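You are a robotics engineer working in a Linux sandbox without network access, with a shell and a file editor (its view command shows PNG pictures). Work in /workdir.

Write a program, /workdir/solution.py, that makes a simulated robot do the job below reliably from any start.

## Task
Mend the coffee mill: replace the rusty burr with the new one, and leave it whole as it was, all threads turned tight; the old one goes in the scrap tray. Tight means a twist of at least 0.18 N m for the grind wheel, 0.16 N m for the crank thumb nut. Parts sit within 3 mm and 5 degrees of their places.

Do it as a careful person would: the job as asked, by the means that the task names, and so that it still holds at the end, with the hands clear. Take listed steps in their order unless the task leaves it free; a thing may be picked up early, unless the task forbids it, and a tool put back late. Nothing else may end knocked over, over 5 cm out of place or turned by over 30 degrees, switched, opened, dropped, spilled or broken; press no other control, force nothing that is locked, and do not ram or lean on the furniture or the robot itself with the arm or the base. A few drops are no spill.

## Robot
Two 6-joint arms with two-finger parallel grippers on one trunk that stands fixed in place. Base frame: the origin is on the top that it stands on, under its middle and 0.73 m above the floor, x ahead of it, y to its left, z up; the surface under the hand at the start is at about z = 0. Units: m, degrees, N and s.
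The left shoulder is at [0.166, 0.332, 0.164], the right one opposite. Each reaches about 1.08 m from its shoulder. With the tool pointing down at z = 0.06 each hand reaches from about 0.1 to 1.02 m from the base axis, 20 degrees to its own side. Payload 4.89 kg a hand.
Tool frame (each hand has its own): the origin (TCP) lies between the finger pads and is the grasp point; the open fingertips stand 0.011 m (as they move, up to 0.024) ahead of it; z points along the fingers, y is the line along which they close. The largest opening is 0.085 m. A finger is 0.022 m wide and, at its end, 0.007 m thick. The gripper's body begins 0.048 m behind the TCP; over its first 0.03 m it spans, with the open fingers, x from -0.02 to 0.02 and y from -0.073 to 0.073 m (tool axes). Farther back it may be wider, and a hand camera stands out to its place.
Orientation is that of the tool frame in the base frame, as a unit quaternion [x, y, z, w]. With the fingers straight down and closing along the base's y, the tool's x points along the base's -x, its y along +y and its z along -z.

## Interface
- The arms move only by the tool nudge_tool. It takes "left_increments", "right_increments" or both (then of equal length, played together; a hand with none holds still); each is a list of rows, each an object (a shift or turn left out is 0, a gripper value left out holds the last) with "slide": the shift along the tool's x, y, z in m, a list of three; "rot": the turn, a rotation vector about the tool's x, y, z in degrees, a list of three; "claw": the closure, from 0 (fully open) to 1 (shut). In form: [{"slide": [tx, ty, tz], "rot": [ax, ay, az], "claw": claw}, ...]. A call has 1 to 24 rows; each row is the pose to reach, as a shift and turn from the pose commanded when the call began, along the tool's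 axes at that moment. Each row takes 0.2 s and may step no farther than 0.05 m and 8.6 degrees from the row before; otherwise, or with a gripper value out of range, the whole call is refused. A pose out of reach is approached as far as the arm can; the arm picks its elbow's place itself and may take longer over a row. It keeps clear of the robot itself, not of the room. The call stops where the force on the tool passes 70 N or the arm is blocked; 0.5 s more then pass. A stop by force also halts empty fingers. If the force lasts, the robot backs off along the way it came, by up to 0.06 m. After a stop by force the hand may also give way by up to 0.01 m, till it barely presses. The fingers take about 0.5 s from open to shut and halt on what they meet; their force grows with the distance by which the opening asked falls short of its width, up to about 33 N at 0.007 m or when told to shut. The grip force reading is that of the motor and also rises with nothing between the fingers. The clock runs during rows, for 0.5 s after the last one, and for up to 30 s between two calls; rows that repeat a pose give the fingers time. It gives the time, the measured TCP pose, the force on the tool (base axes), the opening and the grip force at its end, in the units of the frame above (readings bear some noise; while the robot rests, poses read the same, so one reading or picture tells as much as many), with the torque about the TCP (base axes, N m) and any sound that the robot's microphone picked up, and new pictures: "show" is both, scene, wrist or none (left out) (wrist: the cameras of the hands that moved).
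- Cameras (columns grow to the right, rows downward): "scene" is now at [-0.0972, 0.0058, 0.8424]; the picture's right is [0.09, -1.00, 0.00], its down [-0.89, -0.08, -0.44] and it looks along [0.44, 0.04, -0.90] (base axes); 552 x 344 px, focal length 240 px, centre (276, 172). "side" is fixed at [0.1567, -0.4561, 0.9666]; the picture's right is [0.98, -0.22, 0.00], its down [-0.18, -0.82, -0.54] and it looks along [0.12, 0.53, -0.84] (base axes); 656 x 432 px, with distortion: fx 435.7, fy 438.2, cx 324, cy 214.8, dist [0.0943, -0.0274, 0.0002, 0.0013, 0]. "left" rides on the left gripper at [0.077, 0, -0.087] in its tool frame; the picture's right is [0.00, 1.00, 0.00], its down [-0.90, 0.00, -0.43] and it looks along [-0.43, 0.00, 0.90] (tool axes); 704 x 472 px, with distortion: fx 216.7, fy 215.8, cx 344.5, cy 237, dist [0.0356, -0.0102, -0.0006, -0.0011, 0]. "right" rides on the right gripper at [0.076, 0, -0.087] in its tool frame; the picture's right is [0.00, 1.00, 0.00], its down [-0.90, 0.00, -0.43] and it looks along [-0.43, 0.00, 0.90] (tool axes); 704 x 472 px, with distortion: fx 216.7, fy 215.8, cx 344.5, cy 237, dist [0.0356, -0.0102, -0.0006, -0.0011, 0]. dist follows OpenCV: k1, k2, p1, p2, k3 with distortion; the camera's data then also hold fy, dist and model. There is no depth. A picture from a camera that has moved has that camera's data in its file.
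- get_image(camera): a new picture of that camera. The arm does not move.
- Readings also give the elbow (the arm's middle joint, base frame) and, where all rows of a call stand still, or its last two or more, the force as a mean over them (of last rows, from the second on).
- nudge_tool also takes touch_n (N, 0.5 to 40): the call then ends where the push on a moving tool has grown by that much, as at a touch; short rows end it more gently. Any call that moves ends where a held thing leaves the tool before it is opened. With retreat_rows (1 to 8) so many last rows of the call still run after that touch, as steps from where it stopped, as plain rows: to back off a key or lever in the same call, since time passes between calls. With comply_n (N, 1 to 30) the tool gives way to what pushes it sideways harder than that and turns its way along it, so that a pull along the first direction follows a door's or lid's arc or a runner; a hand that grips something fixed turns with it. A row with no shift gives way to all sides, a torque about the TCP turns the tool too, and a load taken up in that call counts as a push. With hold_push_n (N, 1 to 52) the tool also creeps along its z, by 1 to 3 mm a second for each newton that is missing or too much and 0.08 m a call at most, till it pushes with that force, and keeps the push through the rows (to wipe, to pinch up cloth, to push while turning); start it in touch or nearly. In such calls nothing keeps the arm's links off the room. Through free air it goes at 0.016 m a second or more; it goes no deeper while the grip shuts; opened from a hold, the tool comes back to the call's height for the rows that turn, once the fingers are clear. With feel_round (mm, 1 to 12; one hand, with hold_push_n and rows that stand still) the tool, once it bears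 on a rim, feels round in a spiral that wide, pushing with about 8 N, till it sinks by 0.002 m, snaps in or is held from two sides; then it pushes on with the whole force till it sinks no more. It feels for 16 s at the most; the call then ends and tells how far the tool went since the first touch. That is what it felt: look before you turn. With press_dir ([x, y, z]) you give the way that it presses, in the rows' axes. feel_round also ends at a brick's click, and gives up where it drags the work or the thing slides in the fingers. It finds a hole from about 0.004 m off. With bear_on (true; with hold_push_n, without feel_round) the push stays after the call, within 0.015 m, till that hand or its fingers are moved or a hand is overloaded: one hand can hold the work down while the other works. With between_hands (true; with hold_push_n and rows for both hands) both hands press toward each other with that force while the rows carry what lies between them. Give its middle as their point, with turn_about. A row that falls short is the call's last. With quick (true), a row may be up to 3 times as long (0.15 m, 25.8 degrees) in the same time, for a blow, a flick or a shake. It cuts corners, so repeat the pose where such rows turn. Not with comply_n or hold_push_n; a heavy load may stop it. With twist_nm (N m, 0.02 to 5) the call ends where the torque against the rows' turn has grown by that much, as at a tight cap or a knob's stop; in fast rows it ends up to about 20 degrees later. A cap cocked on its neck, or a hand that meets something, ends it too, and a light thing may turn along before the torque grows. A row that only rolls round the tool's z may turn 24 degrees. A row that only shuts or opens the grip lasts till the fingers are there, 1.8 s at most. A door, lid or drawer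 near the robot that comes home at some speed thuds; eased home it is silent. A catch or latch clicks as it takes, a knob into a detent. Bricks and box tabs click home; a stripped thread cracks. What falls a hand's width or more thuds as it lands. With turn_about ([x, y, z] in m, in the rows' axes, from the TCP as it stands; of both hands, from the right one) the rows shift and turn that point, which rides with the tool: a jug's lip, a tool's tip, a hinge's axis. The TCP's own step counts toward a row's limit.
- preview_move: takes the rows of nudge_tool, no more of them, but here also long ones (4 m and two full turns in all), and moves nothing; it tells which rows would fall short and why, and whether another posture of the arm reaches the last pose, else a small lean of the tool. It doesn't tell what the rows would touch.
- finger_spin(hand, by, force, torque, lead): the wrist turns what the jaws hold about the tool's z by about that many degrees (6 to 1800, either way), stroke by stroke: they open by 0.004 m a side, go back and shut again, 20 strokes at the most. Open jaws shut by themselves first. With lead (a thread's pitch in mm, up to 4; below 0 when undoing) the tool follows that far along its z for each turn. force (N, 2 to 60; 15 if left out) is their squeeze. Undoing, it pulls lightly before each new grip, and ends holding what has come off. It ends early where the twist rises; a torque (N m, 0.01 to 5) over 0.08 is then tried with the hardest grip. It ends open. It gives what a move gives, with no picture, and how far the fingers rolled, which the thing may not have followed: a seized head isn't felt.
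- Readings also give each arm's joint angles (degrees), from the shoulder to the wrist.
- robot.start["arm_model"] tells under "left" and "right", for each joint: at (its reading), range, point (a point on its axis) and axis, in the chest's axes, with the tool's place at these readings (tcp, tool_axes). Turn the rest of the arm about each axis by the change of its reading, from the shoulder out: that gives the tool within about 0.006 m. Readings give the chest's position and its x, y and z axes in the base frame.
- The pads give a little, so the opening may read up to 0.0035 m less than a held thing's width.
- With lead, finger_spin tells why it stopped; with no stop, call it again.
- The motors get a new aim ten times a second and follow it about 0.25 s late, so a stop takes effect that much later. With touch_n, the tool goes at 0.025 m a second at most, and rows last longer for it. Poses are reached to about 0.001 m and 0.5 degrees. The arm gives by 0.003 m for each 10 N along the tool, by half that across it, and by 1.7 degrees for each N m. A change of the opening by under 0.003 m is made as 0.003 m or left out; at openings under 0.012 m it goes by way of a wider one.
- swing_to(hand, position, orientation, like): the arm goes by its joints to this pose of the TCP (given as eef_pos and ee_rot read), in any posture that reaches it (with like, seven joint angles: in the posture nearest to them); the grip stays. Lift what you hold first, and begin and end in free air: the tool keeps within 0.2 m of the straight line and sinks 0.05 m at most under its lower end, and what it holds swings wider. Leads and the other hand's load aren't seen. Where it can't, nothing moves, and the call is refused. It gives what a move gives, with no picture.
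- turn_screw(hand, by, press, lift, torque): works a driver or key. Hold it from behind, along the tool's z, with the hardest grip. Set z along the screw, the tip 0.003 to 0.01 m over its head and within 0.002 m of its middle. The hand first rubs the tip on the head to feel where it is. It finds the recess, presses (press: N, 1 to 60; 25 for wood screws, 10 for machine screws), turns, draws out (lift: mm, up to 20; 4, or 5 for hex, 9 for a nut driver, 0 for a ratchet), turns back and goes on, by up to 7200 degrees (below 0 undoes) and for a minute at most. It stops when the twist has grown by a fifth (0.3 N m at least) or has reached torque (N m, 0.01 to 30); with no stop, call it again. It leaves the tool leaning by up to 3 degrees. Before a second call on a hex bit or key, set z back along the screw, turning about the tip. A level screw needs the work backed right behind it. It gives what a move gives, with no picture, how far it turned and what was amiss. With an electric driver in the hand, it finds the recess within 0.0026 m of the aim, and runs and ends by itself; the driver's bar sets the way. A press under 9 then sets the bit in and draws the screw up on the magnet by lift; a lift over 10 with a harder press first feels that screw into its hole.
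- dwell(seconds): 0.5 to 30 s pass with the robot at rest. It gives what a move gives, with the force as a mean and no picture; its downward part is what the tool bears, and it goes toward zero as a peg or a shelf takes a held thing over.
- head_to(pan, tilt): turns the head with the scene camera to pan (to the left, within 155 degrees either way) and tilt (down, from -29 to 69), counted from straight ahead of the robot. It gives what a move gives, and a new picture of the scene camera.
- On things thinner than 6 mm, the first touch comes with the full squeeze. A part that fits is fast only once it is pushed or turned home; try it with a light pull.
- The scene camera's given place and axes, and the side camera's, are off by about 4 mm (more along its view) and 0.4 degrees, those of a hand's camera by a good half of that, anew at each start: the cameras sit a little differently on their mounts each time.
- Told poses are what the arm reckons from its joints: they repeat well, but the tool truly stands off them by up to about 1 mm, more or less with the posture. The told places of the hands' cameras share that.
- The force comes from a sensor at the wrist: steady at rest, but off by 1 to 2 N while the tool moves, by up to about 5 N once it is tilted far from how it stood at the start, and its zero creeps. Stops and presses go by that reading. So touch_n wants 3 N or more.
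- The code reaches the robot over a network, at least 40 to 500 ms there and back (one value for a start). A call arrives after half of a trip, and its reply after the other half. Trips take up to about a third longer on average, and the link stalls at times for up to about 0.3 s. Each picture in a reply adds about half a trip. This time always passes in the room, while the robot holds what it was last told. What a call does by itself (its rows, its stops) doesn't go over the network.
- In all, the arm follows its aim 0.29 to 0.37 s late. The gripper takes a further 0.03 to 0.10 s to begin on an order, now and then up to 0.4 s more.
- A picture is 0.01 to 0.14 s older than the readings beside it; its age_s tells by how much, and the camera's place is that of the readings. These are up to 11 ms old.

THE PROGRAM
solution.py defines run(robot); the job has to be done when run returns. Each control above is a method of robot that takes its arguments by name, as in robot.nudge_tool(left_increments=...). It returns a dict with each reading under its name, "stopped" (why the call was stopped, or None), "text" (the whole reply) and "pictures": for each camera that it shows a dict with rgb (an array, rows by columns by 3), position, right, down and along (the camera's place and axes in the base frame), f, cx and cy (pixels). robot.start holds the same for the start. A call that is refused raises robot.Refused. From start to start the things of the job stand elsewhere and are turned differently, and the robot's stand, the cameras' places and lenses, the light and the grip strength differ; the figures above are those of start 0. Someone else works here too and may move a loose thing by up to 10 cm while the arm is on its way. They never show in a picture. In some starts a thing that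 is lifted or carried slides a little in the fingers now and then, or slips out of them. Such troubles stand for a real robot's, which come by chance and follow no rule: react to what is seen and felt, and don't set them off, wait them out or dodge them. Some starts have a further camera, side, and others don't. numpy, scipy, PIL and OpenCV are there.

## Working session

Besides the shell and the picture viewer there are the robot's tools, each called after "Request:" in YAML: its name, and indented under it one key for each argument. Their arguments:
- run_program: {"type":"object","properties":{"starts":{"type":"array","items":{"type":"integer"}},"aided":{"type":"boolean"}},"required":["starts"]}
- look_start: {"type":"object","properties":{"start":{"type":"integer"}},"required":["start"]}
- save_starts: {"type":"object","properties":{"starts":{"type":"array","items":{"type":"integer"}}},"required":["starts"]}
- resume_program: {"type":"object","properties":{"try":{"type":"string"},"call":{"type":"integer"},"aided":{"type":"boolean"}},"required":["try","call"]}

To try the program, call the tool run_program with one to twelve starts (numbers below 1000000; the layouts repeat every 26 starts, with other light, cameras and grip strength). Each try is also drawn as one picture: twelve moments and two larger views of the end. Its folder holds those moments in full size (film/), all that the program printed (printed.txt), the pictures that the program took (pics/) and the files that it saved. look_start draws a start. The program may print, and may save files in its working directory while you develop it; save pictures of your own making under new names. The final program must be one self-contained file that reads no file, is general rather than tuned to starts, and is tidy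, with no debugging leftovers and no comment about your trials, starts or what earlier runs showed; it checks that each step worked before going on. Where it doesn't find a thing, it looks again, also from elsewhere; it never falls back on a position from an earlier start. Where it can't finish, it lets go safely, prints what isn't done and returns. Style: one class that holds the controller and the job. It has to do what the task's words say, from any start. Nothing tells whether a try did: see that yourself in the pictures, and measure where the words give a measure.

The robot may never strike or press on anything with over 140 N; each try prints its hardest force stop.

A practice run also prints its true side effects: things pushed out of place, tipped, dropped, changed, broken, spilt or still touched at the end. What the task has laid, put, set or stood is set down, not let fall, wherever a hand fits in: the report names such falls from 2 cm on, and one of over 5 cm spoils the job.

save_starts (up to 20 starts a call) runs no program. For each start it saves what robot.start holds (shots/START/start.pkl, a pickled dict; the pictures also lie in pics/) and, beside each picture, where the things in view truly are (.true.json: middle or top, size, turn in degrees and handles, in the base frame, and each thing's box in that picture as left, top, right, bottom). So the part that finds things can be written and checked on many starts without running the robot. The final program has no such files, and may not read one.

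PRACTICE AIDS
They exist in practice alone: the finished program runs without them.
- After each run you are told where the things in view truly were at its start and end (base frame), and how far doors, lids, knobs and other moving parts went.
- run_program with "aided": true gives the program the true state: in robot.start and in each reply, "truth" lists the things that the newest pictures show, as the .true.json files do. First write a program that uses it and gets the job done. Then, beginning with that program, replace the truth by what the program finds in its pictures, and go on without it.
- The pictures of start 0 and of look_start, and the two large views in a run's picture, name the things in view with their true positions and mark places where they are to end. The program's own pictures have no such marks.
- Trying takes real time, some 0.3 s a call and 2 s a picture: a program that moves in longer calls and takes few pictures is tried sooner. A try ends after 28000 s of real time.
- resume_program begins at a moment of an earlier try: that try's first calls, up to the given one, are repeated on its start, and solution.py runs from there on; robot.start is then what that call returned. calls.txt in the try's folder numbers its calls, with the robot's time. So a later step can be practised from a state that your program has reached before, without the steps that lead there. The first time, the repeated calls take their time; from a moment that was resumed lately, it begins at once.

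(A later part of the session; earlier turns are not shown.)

```bash
cd /workdir && wc -l dev/v5/*.py && cat dev/v5/sol.py | sed -n 1,520p
```

```text
  162 dev/v5/aid.py
   29 dev/v5/drop.py
 1518 dev/v5/sol.py
 1709 total
"""Replaces the rusty burr of a hand coffee mill with the new one."""
import itertools
import math
from collections import namedtuple

import cv2
import numpy as np
from scipy.ndimage import maximum_filter1d
from scipy.optimize import least_squares, minimize
from scipy.spatial.transform import Rotation

# A pose of the tool is an array: x, y, z, yaw, lean (of the closing line), tilt (about the closing line).
# A part's Place has its origin in the middle of its underside, and its z along the hole for the shaft.
Place = namedtuple('Place', 'origin axes')
View = namedtuple('View', 'rgb tones grain origin axes lens')
# The edges that an eye sees, on a level grid with this corner, step and height.
Sight = namedtuple('Sight', 'eye edges corner step z')
Mesh = namedtuple('Mesh', 'ends normals sharp points middle size')
# The grip for work on the shaft. level: of the fingertips above the underside, ahead: of the TCP.
Grip = namedtuple('Grip', 'width level ahead tilt')
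# A way to take a part: the tool's pose, the width, and whether it is the grip for work on the shaft.
Grasp = namedtuple('Grasp', 'pose width proper')
# A part in the hand, with its place in the tool's axes.
Load = namedtuple('Load', 'name width proper place')
# seat: height of the underside in the mill. period: turn that leaves it alike. pitch: of its thread.
# fill: how much of its surroundings must show its colour.
# rim: height and radius of a circle that shows from above. rests: lean and tilt at which it can lie.
# pinches: point, closing lines and width for taking it as it lies.
# solids: origin, axis and profile (radius, height; in mm) of the round bodies that make it up.
Part = namedtuple('Part', 'seat period pitch colour fill rim grip rests pinches solids')

UP = np.array([0.0, 0.0, 1.0])
DOWN = np.diag([-1.0, 1.0, -1.0])
ENDS = np.array([UP, -UP])
ACROSS = np.array([[math.cos(turn), math.sin(turn), 0] for turn in np.radians(np.arange(0, 360, 15))])
BURR = Part(0.103, 0, 0, 'steel', 0.08, (0.031, 0.0104), Grip(0.0208, 0.0270, 0.0180, 30), [(0, 0), (0, 111)],
            [((0, 0, 0.027), ACROSS, 0.0208), ((0, 0, 0.015), ENDS, 0.031)],
            [((0, 0, 0), 2, [(5.5, 0), (21, 0), (21, 2), (17, 11), (10.4, 22), (10.4, 31), (5.5, 31)])])
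PARTS = {
    'thumb nut': Part(
        0.193, 0, 0.001, 'brass', 0.08, (0.009, 0.0120), Grip(0.0235, 0.0020, 0.0243, 0), [(0, 0), (0, 90), (0, 180)],
        [((0, 0, 0.006), ACROSS, 0.0235), ((0, 0, 0.0085), ENDS, 0.017)],
        [((0, 0, 0), 2, [(4, 0), (11.7, 0), (11.7, 6), (11.7, 12.5), (6.3, 16.3), (0.1, 17)])]),
    'crank': Part(
        0.181, 360, 0, 'grey', 0.02, (0.012, 0.0105), Grip(0.0204, 0.0022, 0.0243, 0), [(0, 0), (75, 0), (-75, 0), (0, 161)],
        [((0.095, 0, 0.032), ACROSS, 0.026), ((0.055, 0, 0.0065), np.roll(ACROSS, 1, 1), 0.0076)],
        [((0, 0, 0), 2, [(4.4, 0), (10.3, 0), (10.3, 12), (4.4, 12)]),
         ((0, 0, 6.5), 0, [(3.8, x) for x in range(12, 101, 11)]),
         ((95, 0, 0), 2, [(6, 10), (9, 20), (13, 30), (12.7, 35), (11, 40), (7.5, 44), (3, 45.5)])]),
    'collar': Part(
        0.172, 90, 0, 'grey', 0.08, (0.009, 0.0114), Grip(0.0232, 0.0018, 0.0243, 0), [(0, 0), (0, 90)],
        [((0, 0, 0.0045), ACROSS, 0.0232), ((0, 0, 0.0045), ENDS, 0.009)],
        [((0, 0, 0), 2, [(4.4, 0), (11.4, 0), (11.4, 4.5), (11.4, 9), (4.4, 9)])]),
    'wheel': Part(
        0.163, 0, 0.0015, 'brass or glare', 0.08, (0.009, 0.0171), Grip(0.0332, 0.0020, 0.0234, 0), [(0, 0), (0, 90), (0, 180)],
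        [((0, 0, 0.0045), ACROSS, 0.0332), ((0, 0, 0.0045), ENDS, 0.009)],
        [((0, 0, 0), 2, [(6.3, 0), (17, 0), (17, 4.5), (17, 9), (5.4, 9)])]),
    'hopper': Part(
        0.103, 180, 0, 'copper', 0.08, (0.053, 0.0493), Grip(0.0220, 0.0470, 0.0243, 0), [(0, 0), (0, 62), (0, 130), (0, 177)],
        [((0, 0, 0.006), ACROSS, 0.058)],
        [((0, 0, 0), 2, [(24, 0), (28.5, 0), (29.5, 12), (38, 23), (45, 36), (48, 47), (49.3, 53), (47, 53)]),
         ((0, 0, 0), 2, [(11, 60), (4.5, 60)])]),
    'new burr': BURR,
    'rusty burr': BURR._replace(colour='copper'),
    'mill': Part(
        0, 0, 0, 'copper', 0.08, None, None, [(0, 91), (0, 105)], [],
        [((0, 0, 0), 2, [(63, 99), (63, 100)]), ((0, 0, 103), 2, [(29.5, 12), (38, 23), (45, 36), (48, 47), (49.3, 53), (47, 53)]),
         ((0, 0, 163), 2, [(17, 0), (17, 9), (11.4, 9), (11.4, 18)]), ((0, 0, 193), 2, [(11.7, 0), (11.7, 12.5), (6.3, 16.3)])]),
}
STACK = ('hopper', 'wheel', 'collar', 'crank', 'thumb nut')
REBUILD = ('new burr', *STACK)
THREAD_TURNS = 6
TIGHT = 0.3
BODY_TOP, BODY_HALF, SHOULDER, SHAFT_TOP, NUT_HEIGHT, MILL_TOP = 0.100, 0.065, 0.191, 0.204, 0.2065, 0.226
HOPPER_RIM, PLATE_RIM = (0.156, 0.0470), (0.105, 0.0376)
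# Height, inner and outer radius at which the bar of a mounted part shows.
BARS = {'crank': (0.190, 0.052, 0.068), 'hopper': (0.161, 0.024, 0.040)}
TRAY_FLOOR, TRAY_TOP = 0.004, 0.030
# Heights at which a fallen part is looked for on the mill.
PERCHES = (0.102, 0.120, 0.140, 0.158, 0.175)
# How well a part's outline and colour match where it is surely, and where it is likely, seen.
SURE, LIKELY = 0.86, 0.70

# The room: beyond NEAR, whatever is not table counts as TALL. The hands stay short of FAR,
# and the elbow out of a zone (x, y, radius, top) behind the right shoulder.
NEAR, TALL, FAR = 0.45, 0.27, 0.73
KEEP_OUT = (-0.35, -0.74, 0.28, 0.47)

# Limits of the logarithms of green, red over green and green over blue, counted from the table's wood.
COLOURS = {
    'wood': ((-1.2, -0.12, -0.11), (9, 0.12, 0.25)),
    'grey': ((-9, -0.30, -0.48), (9, 0.06, -0.11)),
    'steel': ((-9, -0.60, -0.75), (9, 0.15, 0.15)),
    'brass': ((-9, -0.05, 0.28), (9, 0.33, 9)),
    'glare': ((0.2, -0.35, -0.50), (9, -0.05, 9)),
    'copper': ((-9, 0.30, -0.08), (9, 9, 9)),
    'red': ((-1.8, 0.22, -0.6), (9, 9, -0.08)),
    'blue': ((-1.8, -9, -9), (9, -0.27, -0.50)),
}

FULL_OPENING, FINGER_HALF = 0.0853, 0.011
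SHOULDER_HEIGHT, UPPER_ARM, FOREARM = 0.164, 0.425, 0.392
WRIST_OFFSET, WRIST_LINK, WRIST_BEHIND, WRIST_LIMIT = 0.133, 0.100, 0.242, 166
TILTS = np.arange(-35, 66, 5)
CAMERA = np.array([0.077, 0.0, -0.087])
FINGER_ROW = 258
SIDE = {'right': 1, 'left': -1}
CELL = 0.005
ROUND = np.arange(0, 360, 4.0)


# -------------------------------------------------------------------- geometry

def frame(yaw, lean=0.0, tilt=0.0):
    return Rotation.from_euler('ZXY', [yaw, lean, tilt], degrees=True).as_matrix()


def pose_at(xy, z, yaw, tilt=0.0):
    return np.r_[xy, z, yaw, 0.0, tilt]


def tool_axes(pose):
    return frame(*pose[3:]) @ DOWN


def shifted(pose, shift):
    return pose + np.r_[shift, 0, 0, 0]


def rolled(pose, degrees):
    """The pose turned about the tool's own axis."""
    angles = Rotation.from_matrix(frame(*pose[3:]) @ frame(degrees)).as_euler('ZXY', degrees=True)
    return np.r_[pose[:3], pose[3] + degrees + wrap(angles[0] - pose[3] - degrees), angles[1:]]


def standing(xy, z, yaw=0.0):
    return Place(np.r_[xy, z], frame(yaw))


def placed(points, place):
    return place.origin + points @ place.axes.T


def is_upright(place):
    return place.axes[2, 2] > 0.999


def along(degrees):
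    return np.stack([np.cos(np.radians(degrees)), np.sin(np.radians(degrees))], -1)


def bearing(vector):
    return math.degrees(math.atan2(vector[1], vector[0]))


def wrap(degrees, period=360):
    return (degrees + period / 2) % period - period / 2


def distance(a, b):
    return np.linalg.norm(np.subtract(a, b), axis=-1)


def square_grid(centre, half, step):
    ticks = np.arange(-half, half + step / 2, step)
    return np.dstack(np.meshgrid(ticks, ticks, indexing='ij')) + centre


def polar_grid(centre, radii, angles=ROUND):
    return centre + np.asarray(radii)[None, :, None] * along(angles)[:, None, :]


def gaps(points, columns):
    """Distance of each point from the nearest of the upright columns (x, y, radius, top)."""
    beside = distance(points[:, None, :2], columns[:, :2]) - columns[:, 2]
    above = points[:, None, 2] - columns[:, 3]
    return np.where(np.minimum(beside, above) > 0, np.hypot(beside, above), np.maximum(beside, above)).min(1)


def fingertip(opening):
    """How far the fingertips stand ahead of the TCP."""
    return np.interp(opening, (0.022, 0.033, 0.06, FULL_OPENING), (0.0243, 0.0234, 0.0195, 0.011))


def finger_corners(opening):
    return np.array(list(itertools.product(
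        (-FINGER_HALF, FINGER_HALF), (-opening / 2 - 0.007, opening / 2 + 0.007), [fingertip(opening)])))


def hand_balls(opening):
    """Balls (x, y, z in the tool's axes, radius) that cover the fingers, knuckles, body and camera."""
    half, tip = opening / 2, fingertip(opening)
    finger = [(x, half + 0.0035, tip - back, 0.0045) for x in (-0.007, 0.007) for back in (0.004, 0.016)]
    finger += [(0, half + 0.008, tip - 0.034, 0.013), (0, 0.7 * half + 0.022, tip - 0.058, 0.019), (0, 0.048, -0.066, 0.022)]
    body = [(0, 0, z, 0.043) for z in (-0.09, -0.13, -0.18)]
    return np.r_[finger, np.multiply(finger, (1, -1, 1, 1)), body, [(*CAMERA, 0.035)]]


def mesh(solids):
    """The edges of round bodies, each with its two ends, the normals of the faces beside it, and if it is sharp."""
    edges = []
    for origin, axis, profile in solids:
        def ring(radius, height, turn):
            return np.roll(np.c_[radius * along(np.arange(turn, turn + 360, 10)), np.full(36, height)], axis + 1, 1)
        slopes = np.diff(profile, axis=0)[:, ::-1] * (1, -1)
        slopes = slopes / distance(slopes, 0)[:, None]
        for i, corner in enumerate(profile):
            below, above = slopes[max(i - 1, 0)], slopes[min(i, len(slopes) - 1)]
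            sharp = below @ above < 0.88 or (abs(below[1]) > 0.999 and i in (0, len(slopes)))
            start = origin + ring(*corner, 0)
            edges.append([start, origin + ring(*corner, 10), ring(*below, 5), ring(*above, 5), np.full((36, 3), sharp)])
            if i < len(slopes):
                edges.append([start, origin + ring(*profile[i + 1], 0), ring(*above, -5), ring(*above, 5), 0 * start])
    edges = np.concatenate(edges, 1)
    ends = edges[:2] / 1000
    low, high = ends[0].min(0), ends[0].max(0)
    return Mesh(ends, edges[2:4], edges[4, :, 0] > 0, ends[0, ::5], (low + high) / 2, (high - low).max() / 2)


MESHES = {name: mesh(part.solids) for name, part in PARTS.items()}


def centre_of(name, place):
    return placed(MESHES[name].middle, place)[:2]


def floor_of(name, place):
    return placed(MESHES[name].ends[0], place)[:, 2].min()


def resting(name, xy, floor, axes):
    """The place with these axes at which the part's middle is over the point and it touches the floor."""
    turned = Place(np.zeros(3), axes)
    return Place(np.r_[xy - centre_of(name, turned), floor - floor_of(name, turned)], axes)


def axial_grasp(name, place, yaw):
    """The grasp for work on the shaft, of a part that stands or leans at this place."""
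    grip = PARTS[name].grip
    axes = place.axes @ frame(yaw - bearing(place.axes[:, 0]), 0, grip.tilt)
    angles = Rotation.from_matrix(axes).as_euler('ZXY', degrees=True)
    angles[0] = yaw + wrap(angles[0] - yaw)
    return Grasp(np.r_[placed(grip.level * UP, place) + grip.ahead * axes[:, 2], angles], grip.width, is_upright(place))


def pinch_grasps(name, place):
    """Ways to take a part as it lies, with the fingers clear of the floor and of its wider portions.

    Each comes with a cost, which mostly tells how far from upright the hand could set it down."""
    surface = placed(np.linspace(*MESHES[name].ends, 4, endpoint=False).reshape(-1, 3), place)
    floor = max(surface[:, 2].min(), 0)
    for rank, (point, lines, width) in enumerate(PARTS[name].pinches):
        point = placed(point + 0.003 * place.axes[2, 2] * UP, place)
        for line, tilt in itertools.product(lines @ place.axes.T, TILTS[::2]):
            if abs(line[2]) > 0.72:
                continue
            angles = bearing(line) - 90, math.degrees(math.asin(line[2])), tilt
            axes = frame(*angles) @ DOWN
            local = (surface - point) @ axes
            wide = local[(abs(local[:, 1]) > width / 2 + 0.001) | (local[:, 2] < -0.055)]
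            up = DOWN @ axes.T @ place.axes[:, 2]
            left = math.degrees(math.acos(min(1, (along(TILTS) @ (up[2], -up[0])).max())))
            for depth, aside in itertools.product((0.009, 0.005), (0, -0.004, 0.004, -0.008, 0.008)):
                position = point + axes @ (aside, 0, depth - fingertip(width))
                rubs = (abs(wide[:, 0] - aside) < FINGER_HALF + 0.001) & (wide[:, 2] < depth + 0.001)
                lowest = placed(finger_corners(width), Place(position, axes))[:, 2].min()
                if lowest > floor + 0.0008 and not rubs.any():
                    cost = left + 20 * rank + 0.5 * abs(angles[1]) + 0.15 * abs(tilt) + 500 * (abs(aside) - depth)
                    yield cost, Grasp(np.r_[position, angles], width, False)
                    break


# -------------------------------------------------------------------- pictures

def remounted(view, error):
    """The view with its camera shifted and turned in its own axes."""
    return view._replace(origin=view.origin + view.axes @ error[:3],
                         axes=view.axes @ Rotation.from_rotvec(error[3:6]).as_matrix())


def pixels(view, xy, z):
    """Columns and rows of points at the height z."""
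    points = np.concatenate([xy, np.broadcast_to(z, xy.shape[:-1])[..., None]], -1)
    local = (points - view.origin) @ view.axes
    x, y = np.moveaxis(np.clip(local[..., :2] / np.maximum(local[..., 2:], 1e-4), -3, 3), -1, 0)
    fx, fy, cx, cy, k1, k2, p1, p2, k3 = view.lens
    r2 = np.minimum(x * x + y * y, 4.5)
    gain = 1 + r2 * (k1 + r2 * (k2 + r2 * k3))
    column = cx + fx * (x * gain + 2 * p1 * x * y + p2 * (r2 + 2 * x * x))
    row = cy + fy * (y * gain + 2 * p2 * x * y + p1 * (r2 + 2 * y * y))
    return column.astype(np.float32), row.astype(np.float32)


def in_sight(view, xy, z):
    column, row = pixels(view, xy, z)
    return (column > 1) & (column < view.rgb.shape[1] - 2) & (row > 1) & (row < FINGER_ROW)


def sample(view, image, xy, z):
    return cv2.remap(image, *pixels(view, xy, z), cv2.INTER_CUBIC, borderMode=cv2.BORDER_REPLICATE)


def shows(view, colour, xy, z):
    """Which of the points have this colour in the picture. Steel mirrors what is round it, and is told by its glitter."""
    tones = sample(view, view.tones, xy, z)
    found = np.any([((tones > low) & (tones < high)).all(-1) for low, high in map(COLOURS.get, colour.split(' or '))], 0)
    return found & (sample(view, view.grain, xy, z) > 0.04) if colour == 'steel' else found


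def edge_map(view, grid, z, faint):
    """The edges on a level grid, as vectors with twice their direction and a size that nears 1."""
    patch = cv2.GaussianBlur(sample(view, view.tones, grid, z), (0, 0), 0.7) * [1, 2, 1.5]
    gx, gy = np.gradient(patch, axis=(0, 1))
    edges = ((gx + 1j * gy) ** 2).sum(2) / ((gx ** 2 + gy ** 2).sum(2) + faint ** 2)
    return np.dstack([edges.real, edges.imag]).astype(np.float32)


def match(edges, pattern):
    return cv2.filter2D(edges[..., 0], -1, pattern.real) + cv2.filter2D(edges[..., 1], -1, pattern.imag)


def find_rings(view, centre, half, z, radius):
    """Level circles of this height and radius near the centre, as (share of the rim seen, middle), best first."""
    step = max(min(radius / 16, 0.0015), 0.7 * (view.origin[2] - z) / view.lens[0])
    grid = square_grid(centre, half + radius + 3 * step, step)
    offsets = square_grid(0, math.ceil(radius / step) + 2, 1) @ [1, 1j]
    ring = np.exp(-((abs(offsets) - radius / step) / 0.9) ** 2)
    score = match(edge_map(view, grid, z, 0.04), ring / ring.sum() * np.exp(2j * np.angle(offsets)))
    peaks = (score == cv2.dilate(score, np.ones((9, 9)))) & (score > 0.3)
    peaks &= (distance(grid, centre) <= half) & in_sight(view, grid, z)
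    return sorted(zip(score[peaks], grid[peaks]), key=lambda found: -found[0])


def ring_score(view, centre, z, radius):
    return max((score for score, _ in find_rings(view, centre, 0.004, z, radius)), default=0.0)


def fit_circle(view, centre, z, radius, reach, dark_inside=False):
    """Middle, radius and edge points of the circle that lies within reach of the given one."""
    circle = np.r_[centre, radius]
    for span in (reach, max(0.0012, reach / 2)):
        radii = circle[2] + np.linspace(-span, span, 41)
        strip = sample(view, view.rgb, polar_grid(circle[:2], radii), z)
        slope = cv2.GaussianBlur(np.gradient(strip, axis=1), (7, 3), 0)
        strength = slope.sum(2) if dark_inside else np.linalg.norm(slope, axis=2)
        best = np.clip(strength.argmax(1), 1, 39)
        before, peak, after = (strength[np.arange(len(ROUND)), best + k] for k in (-1, 0, 1))
        fine = np.clip(0.5 * (before - after) / np.minimum(before - 2 * peak + after, -1e-6), -1, 1)
        points = circle[:2] + (radii[best] + fine * span / 20)[:, None] * along(ROUND)
        fit = least_squares(lambda c: distance(points, c[:2]) - c[2], circle,
                            loss='cauchy', f_scale=0.0002, x_scale=0.001)
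        circle = fit.x
    return circle[:2], circle[2], points[abs(fit.fun) < 0.0005]


def fit_mounting(views, outlines, z, guess):
    """The camera error (6 values) and circle (3 values) that bring the outlines of several views together."""
    rays = [(np.c_[points, np.full(len(points), z)] - view.origin) @ view.axes
            for view, points in zip((remounted(view, guess) for view in views), outlines)]

    def misfit(x):
        terms = [x[:3] / 0.0025, x[3:6] / 0.005]
        for view, local in zip((remounted(view, x) for view in views), rays):
            way = local @ view.axes.T
            points = view.origin[:2] + way[:, :2] * (z - view.origin[2]) / way[:, 2:]
            terms.append((distance(points, x[6:8]) - x[8]) / 0.0008)
        return np.concatenate(terms)
    return least_squares(misfit, guess, x_scale=0.001).x


def find_bar(view, centre, z, inner, outer):
    """Direction of a narrow grey bar that runs out from the centre, or None."""
    angles = np.arange(0, 360, 0.5)
    line = polar_grid(centre, np.linspace(inner, outer, 12), angles)
    middle, left, right = (sample(view, view.tones, line + k * along(angles + 90)[:, None], z) for k in (0, 0.01, -0.01))
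    bar = (shows(view, 'grey', line, z) & (np.minimum(distance(middle, left), distance(middle, right)) > 0.22)).mean(1)
    wide = np.mean([np.roll(bar, k) for k in range(-3, 4)], 0)
    if wide.max() < 0.7:
        return None
    offsets = wrap(angles - angles[wide.argmax()])
    return angles[wide.argmax()] + np.average(offsets, weights=bar * (abs(offsets) < 20))


def square_hole_yaw(view, centre, z):
    grid = square_grid(centre, 0.008, 0.0002)
    gx, gy = np.gradient(cv2.GaussianBlur(sample(view, view.rgb, grid, z).sum(2), (0, 0), 2))
    slopes = (gx + 1j * gy)[distance(grid, centre) < 0.0075]
    return np.angle((slopes ** 4 / (abs(slopes) ** 2 + 1e-6)).sum(), deg=True) / 4


def body_yaw(view, centre):
    """Direction of the edges of the mill's square top, from 0 to 90 degrees."""
    yaws = np.arange(0, 360, 0.25)
    spread = np.r_[np.linspace(-0.06, -0.02, 20), np.linspace(0.02, 0.06, 20)]
    lines = [sample(view, view.tones, polar_grid(centre, spread, yaws + 90)
                    + (BODY_HALF + 0.0008 * k) * along(yaws)[:, None], BODY_TOP) for k in range(-2, 3)]
    contrast = sum(abs(np.clip(outer - inner, -0.15, 0.15).mean(1)).sum(1)
                   for inner, outer in zip(lines, lines[2:]))
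    return yaws[contrast.reshape(4, -1).sum(0).argmax()]


def find_tray(view, colour, centre, half, z):
    """Outline of the largest patch of a tray's colour near the centre, or None."""
    grid = square_grid(centre, half, 0.002)
    mask = (shows(view, colour, grid, z) & in_sight(view, grid, z)).astype(np.uint8)
    mask = cv2.morphologyEx(mask, cv2.MORPH_OPEN, np.ones((3, 3)))
    count, labels, stats, _ = cv2.connectedComponentsWithStats(mask)
    areas = stats[1:, cv2.CC_STAT_AREA] * 0.002 ** 2
    areas[areas > 0.03] = 0
    if count < 2 or areas.max() < 0.004:
        return None
    return cv2.convexHull(grid[labels == 1 + areas.argmax()].astype(np.float32))[:, 0]


def middle_of(outline):
    return np.array(cv2.minAreaRect(outline)[0])


def find_mill(view, centre, half):
    """Rough middle of the mill near the centre and the rim by which it shows, or None."""
    for rim, colour, probe in ((HOPPER_RIM, 'copper', (0.030, 0.040)), (PLATE_RIM, 'grey', (0.025, 0.029))):
        for score, xy in find_rings(view, centre, half, *rim):
            if score > 0.62 and shows(view, colour, polar_grid(xy, probe), rim[0]).mean() > 0.45:
                return xy, rim
    return None


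def find_copper(views):
    """The spot on the near part of the table that shows most copper."""
    grid = square_grid(np.array([0.12, 0.0]), 0.33, 0.004)
    copper = sum(shows(view, 'copper', grid, 0.06) & in_sight(view, grid, 0.06) for view in views)
    return grid.reshape(-1, 2)[cv2.GaussianBlur(copper.astype(np.float32), (0, 0), 6).argmax()]


def topmost_part(view, centre, rim):
    """The uppermost part on the shaft, seen from straight above; None for the bare shaft."""
    def share(colour, radii, z):
        return shows(view, colour, polar_grid(centre, radii), z).mean()

    def has_rim(name):
        part = PARTS[name]
        return ring_score(view, centre, part.seat + part.rim[0], part.rim[1]) > 0.55

    if rim == PLATE_RIM:
        if share('copper', (0.013, 0.016), 0.12) > 0.5:
            return 'rusty burr'
        return 'new burr' if has_rim('new burr') else None
    if find_bar(view, centre, *BARS['crank']) is not None:
        return 'thumb nut' if share('brass', (0.008, 0.010), 0.2) > 0.4 else 'crank'
    if np.median(sample(view, view.tones, polar_grid(centre, (0.0145, 0.016)), 0.172)[..., 0]) < -0.8:
        return 'hopper'
    return 'collar' if has_rim('collar') else 'wheel'


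def floor_under(view, xy):
    """Height of what a small part lies on: a tray's floor or the table."""
    around = polar_grid(xy, (0.026, 0.030))
    return TRAY_FLOOR * any(shows(view, colour, around, 0).mean() > 0.4 for colour in ('blue', 'red'))


def contour(sight, name, place):
    """The part's edges that the eye sees: their cells on the sight's grid, and their weights to match its edges."""
    shape = MESHES[name]
    facing = (shape.normals * ((sight.eye - place.origin) @ place.axes - shape.ends.mean(0))).sum(-1) > 0
    rays = placed(shape.ends[:, np.where(shape.sharp, facing.any(0), facing[0] != facing[1])], place) - sight.eye
    ends = sight.eye[:2] + rays[..., :2] * (sight.z - sight.eye[2]) / rays[..., 2:]
    ways = (ends[1] - ends[0]) @ [1, 1j] / (2 * math.pi * shape.size) + 1e-9
    return (ends.mean(0) - sight.corner) / sight.step, -ways ** 2 / abs(ways)


def agreement(sights, name, place):
    """How much of the part's contours is seen, and how long they are, both in rounds of the part."""
    seen = length = 0
    for sight in sights:
        cells, weights = contour(sight, name, place)
        if not len(cells):
            return 0.0, 1.0
        edges = cv2.remap(sight.edges, cells[None, :, ::-1].astype(np.float32), None, cv2.INTER_LINEAR)[0]
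        seen, length = seen + edges[:, 0] @ weights.real + edges[:, 1] @ weights.imag, length + abs(weights).sum()
    return seen / len(sights), length / len(sights)


def merit(seen, length):
    return seen - 0.42 * length


def resting_fits(sights, name, rests, floor, allowed):
    """For each way to lie on the floor, the merit and the place of the best fit with its middle in an allowed cell."""
    size, (_, _, corner, step, _) = MESHES[name].size, sights[0]
    reach, middle = math.ceil(1.7 * size / step), len(allowed) // 2
    for lean, tilt in rests:
        for yaw in np.arange(0, 360, 130 * step / size) if name == 'crank' or 0 < tilt < 170 else [0]:
            place = resting(name, corner + middle * step, floor, frame(yaw, lean, tilt))
            score = 0
            for sight in sights:
                cells, weights = contour(sight, name, place)
                pattern = np.zeros((2 * reach + 1,) * 2, np.complex64)
                np.add.at(pattern, tuple(np.clip(np.rint(cells).astype(int) - middle, -reach, reach).T + reach), weights)
                score = score + merit(allowed * match(sight.edges, pattern), abs(weights).sum()) / len(sights)
            yield score.max(), resting(name, corner + step * np.argwhere(score == score.max())[0], floor, place.axes)


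def polished(sights, name, place, free):
    """The place near this one that fits best: as the part lies or, if it is free, with any lean and height."""
    shape = MESHES[name]
    ways = np.diag([0.001, 0.001, 0.003, *[0.0012 / shape.size] * 3])[slice(None) if free else [0, 1, 5]]

    def moved(x):
        axes = Rotation.from_rotvec(x @ ways[:, 3:]).as_matrix() @ place.axes
        return Place(placed(shape.middle, place) + x @ ways[:, :3] - axes @ shape.middle, axes)

    x = np.zeros(len(ways))
    for blur in (2.5, 1.2, 0.3) if free else (1.2, 0.3):
        soft = [sight._replace(edges=cv2.GaussianBlur(sight.edges, (0, 0), blur)) for sight in sights]
        simplex = np.r_[[x], x + (0.5 + blur) * np.eye(len(x))]
        x = minimize(lambda x: -np.divide(*agreement(soft, name, moved(x))), x, method='Nelder-Mead',
                     options={'initial_simplex': simplex, 'maxfev': 7 * len(x) ** 2}).x
    return moved(x)
```

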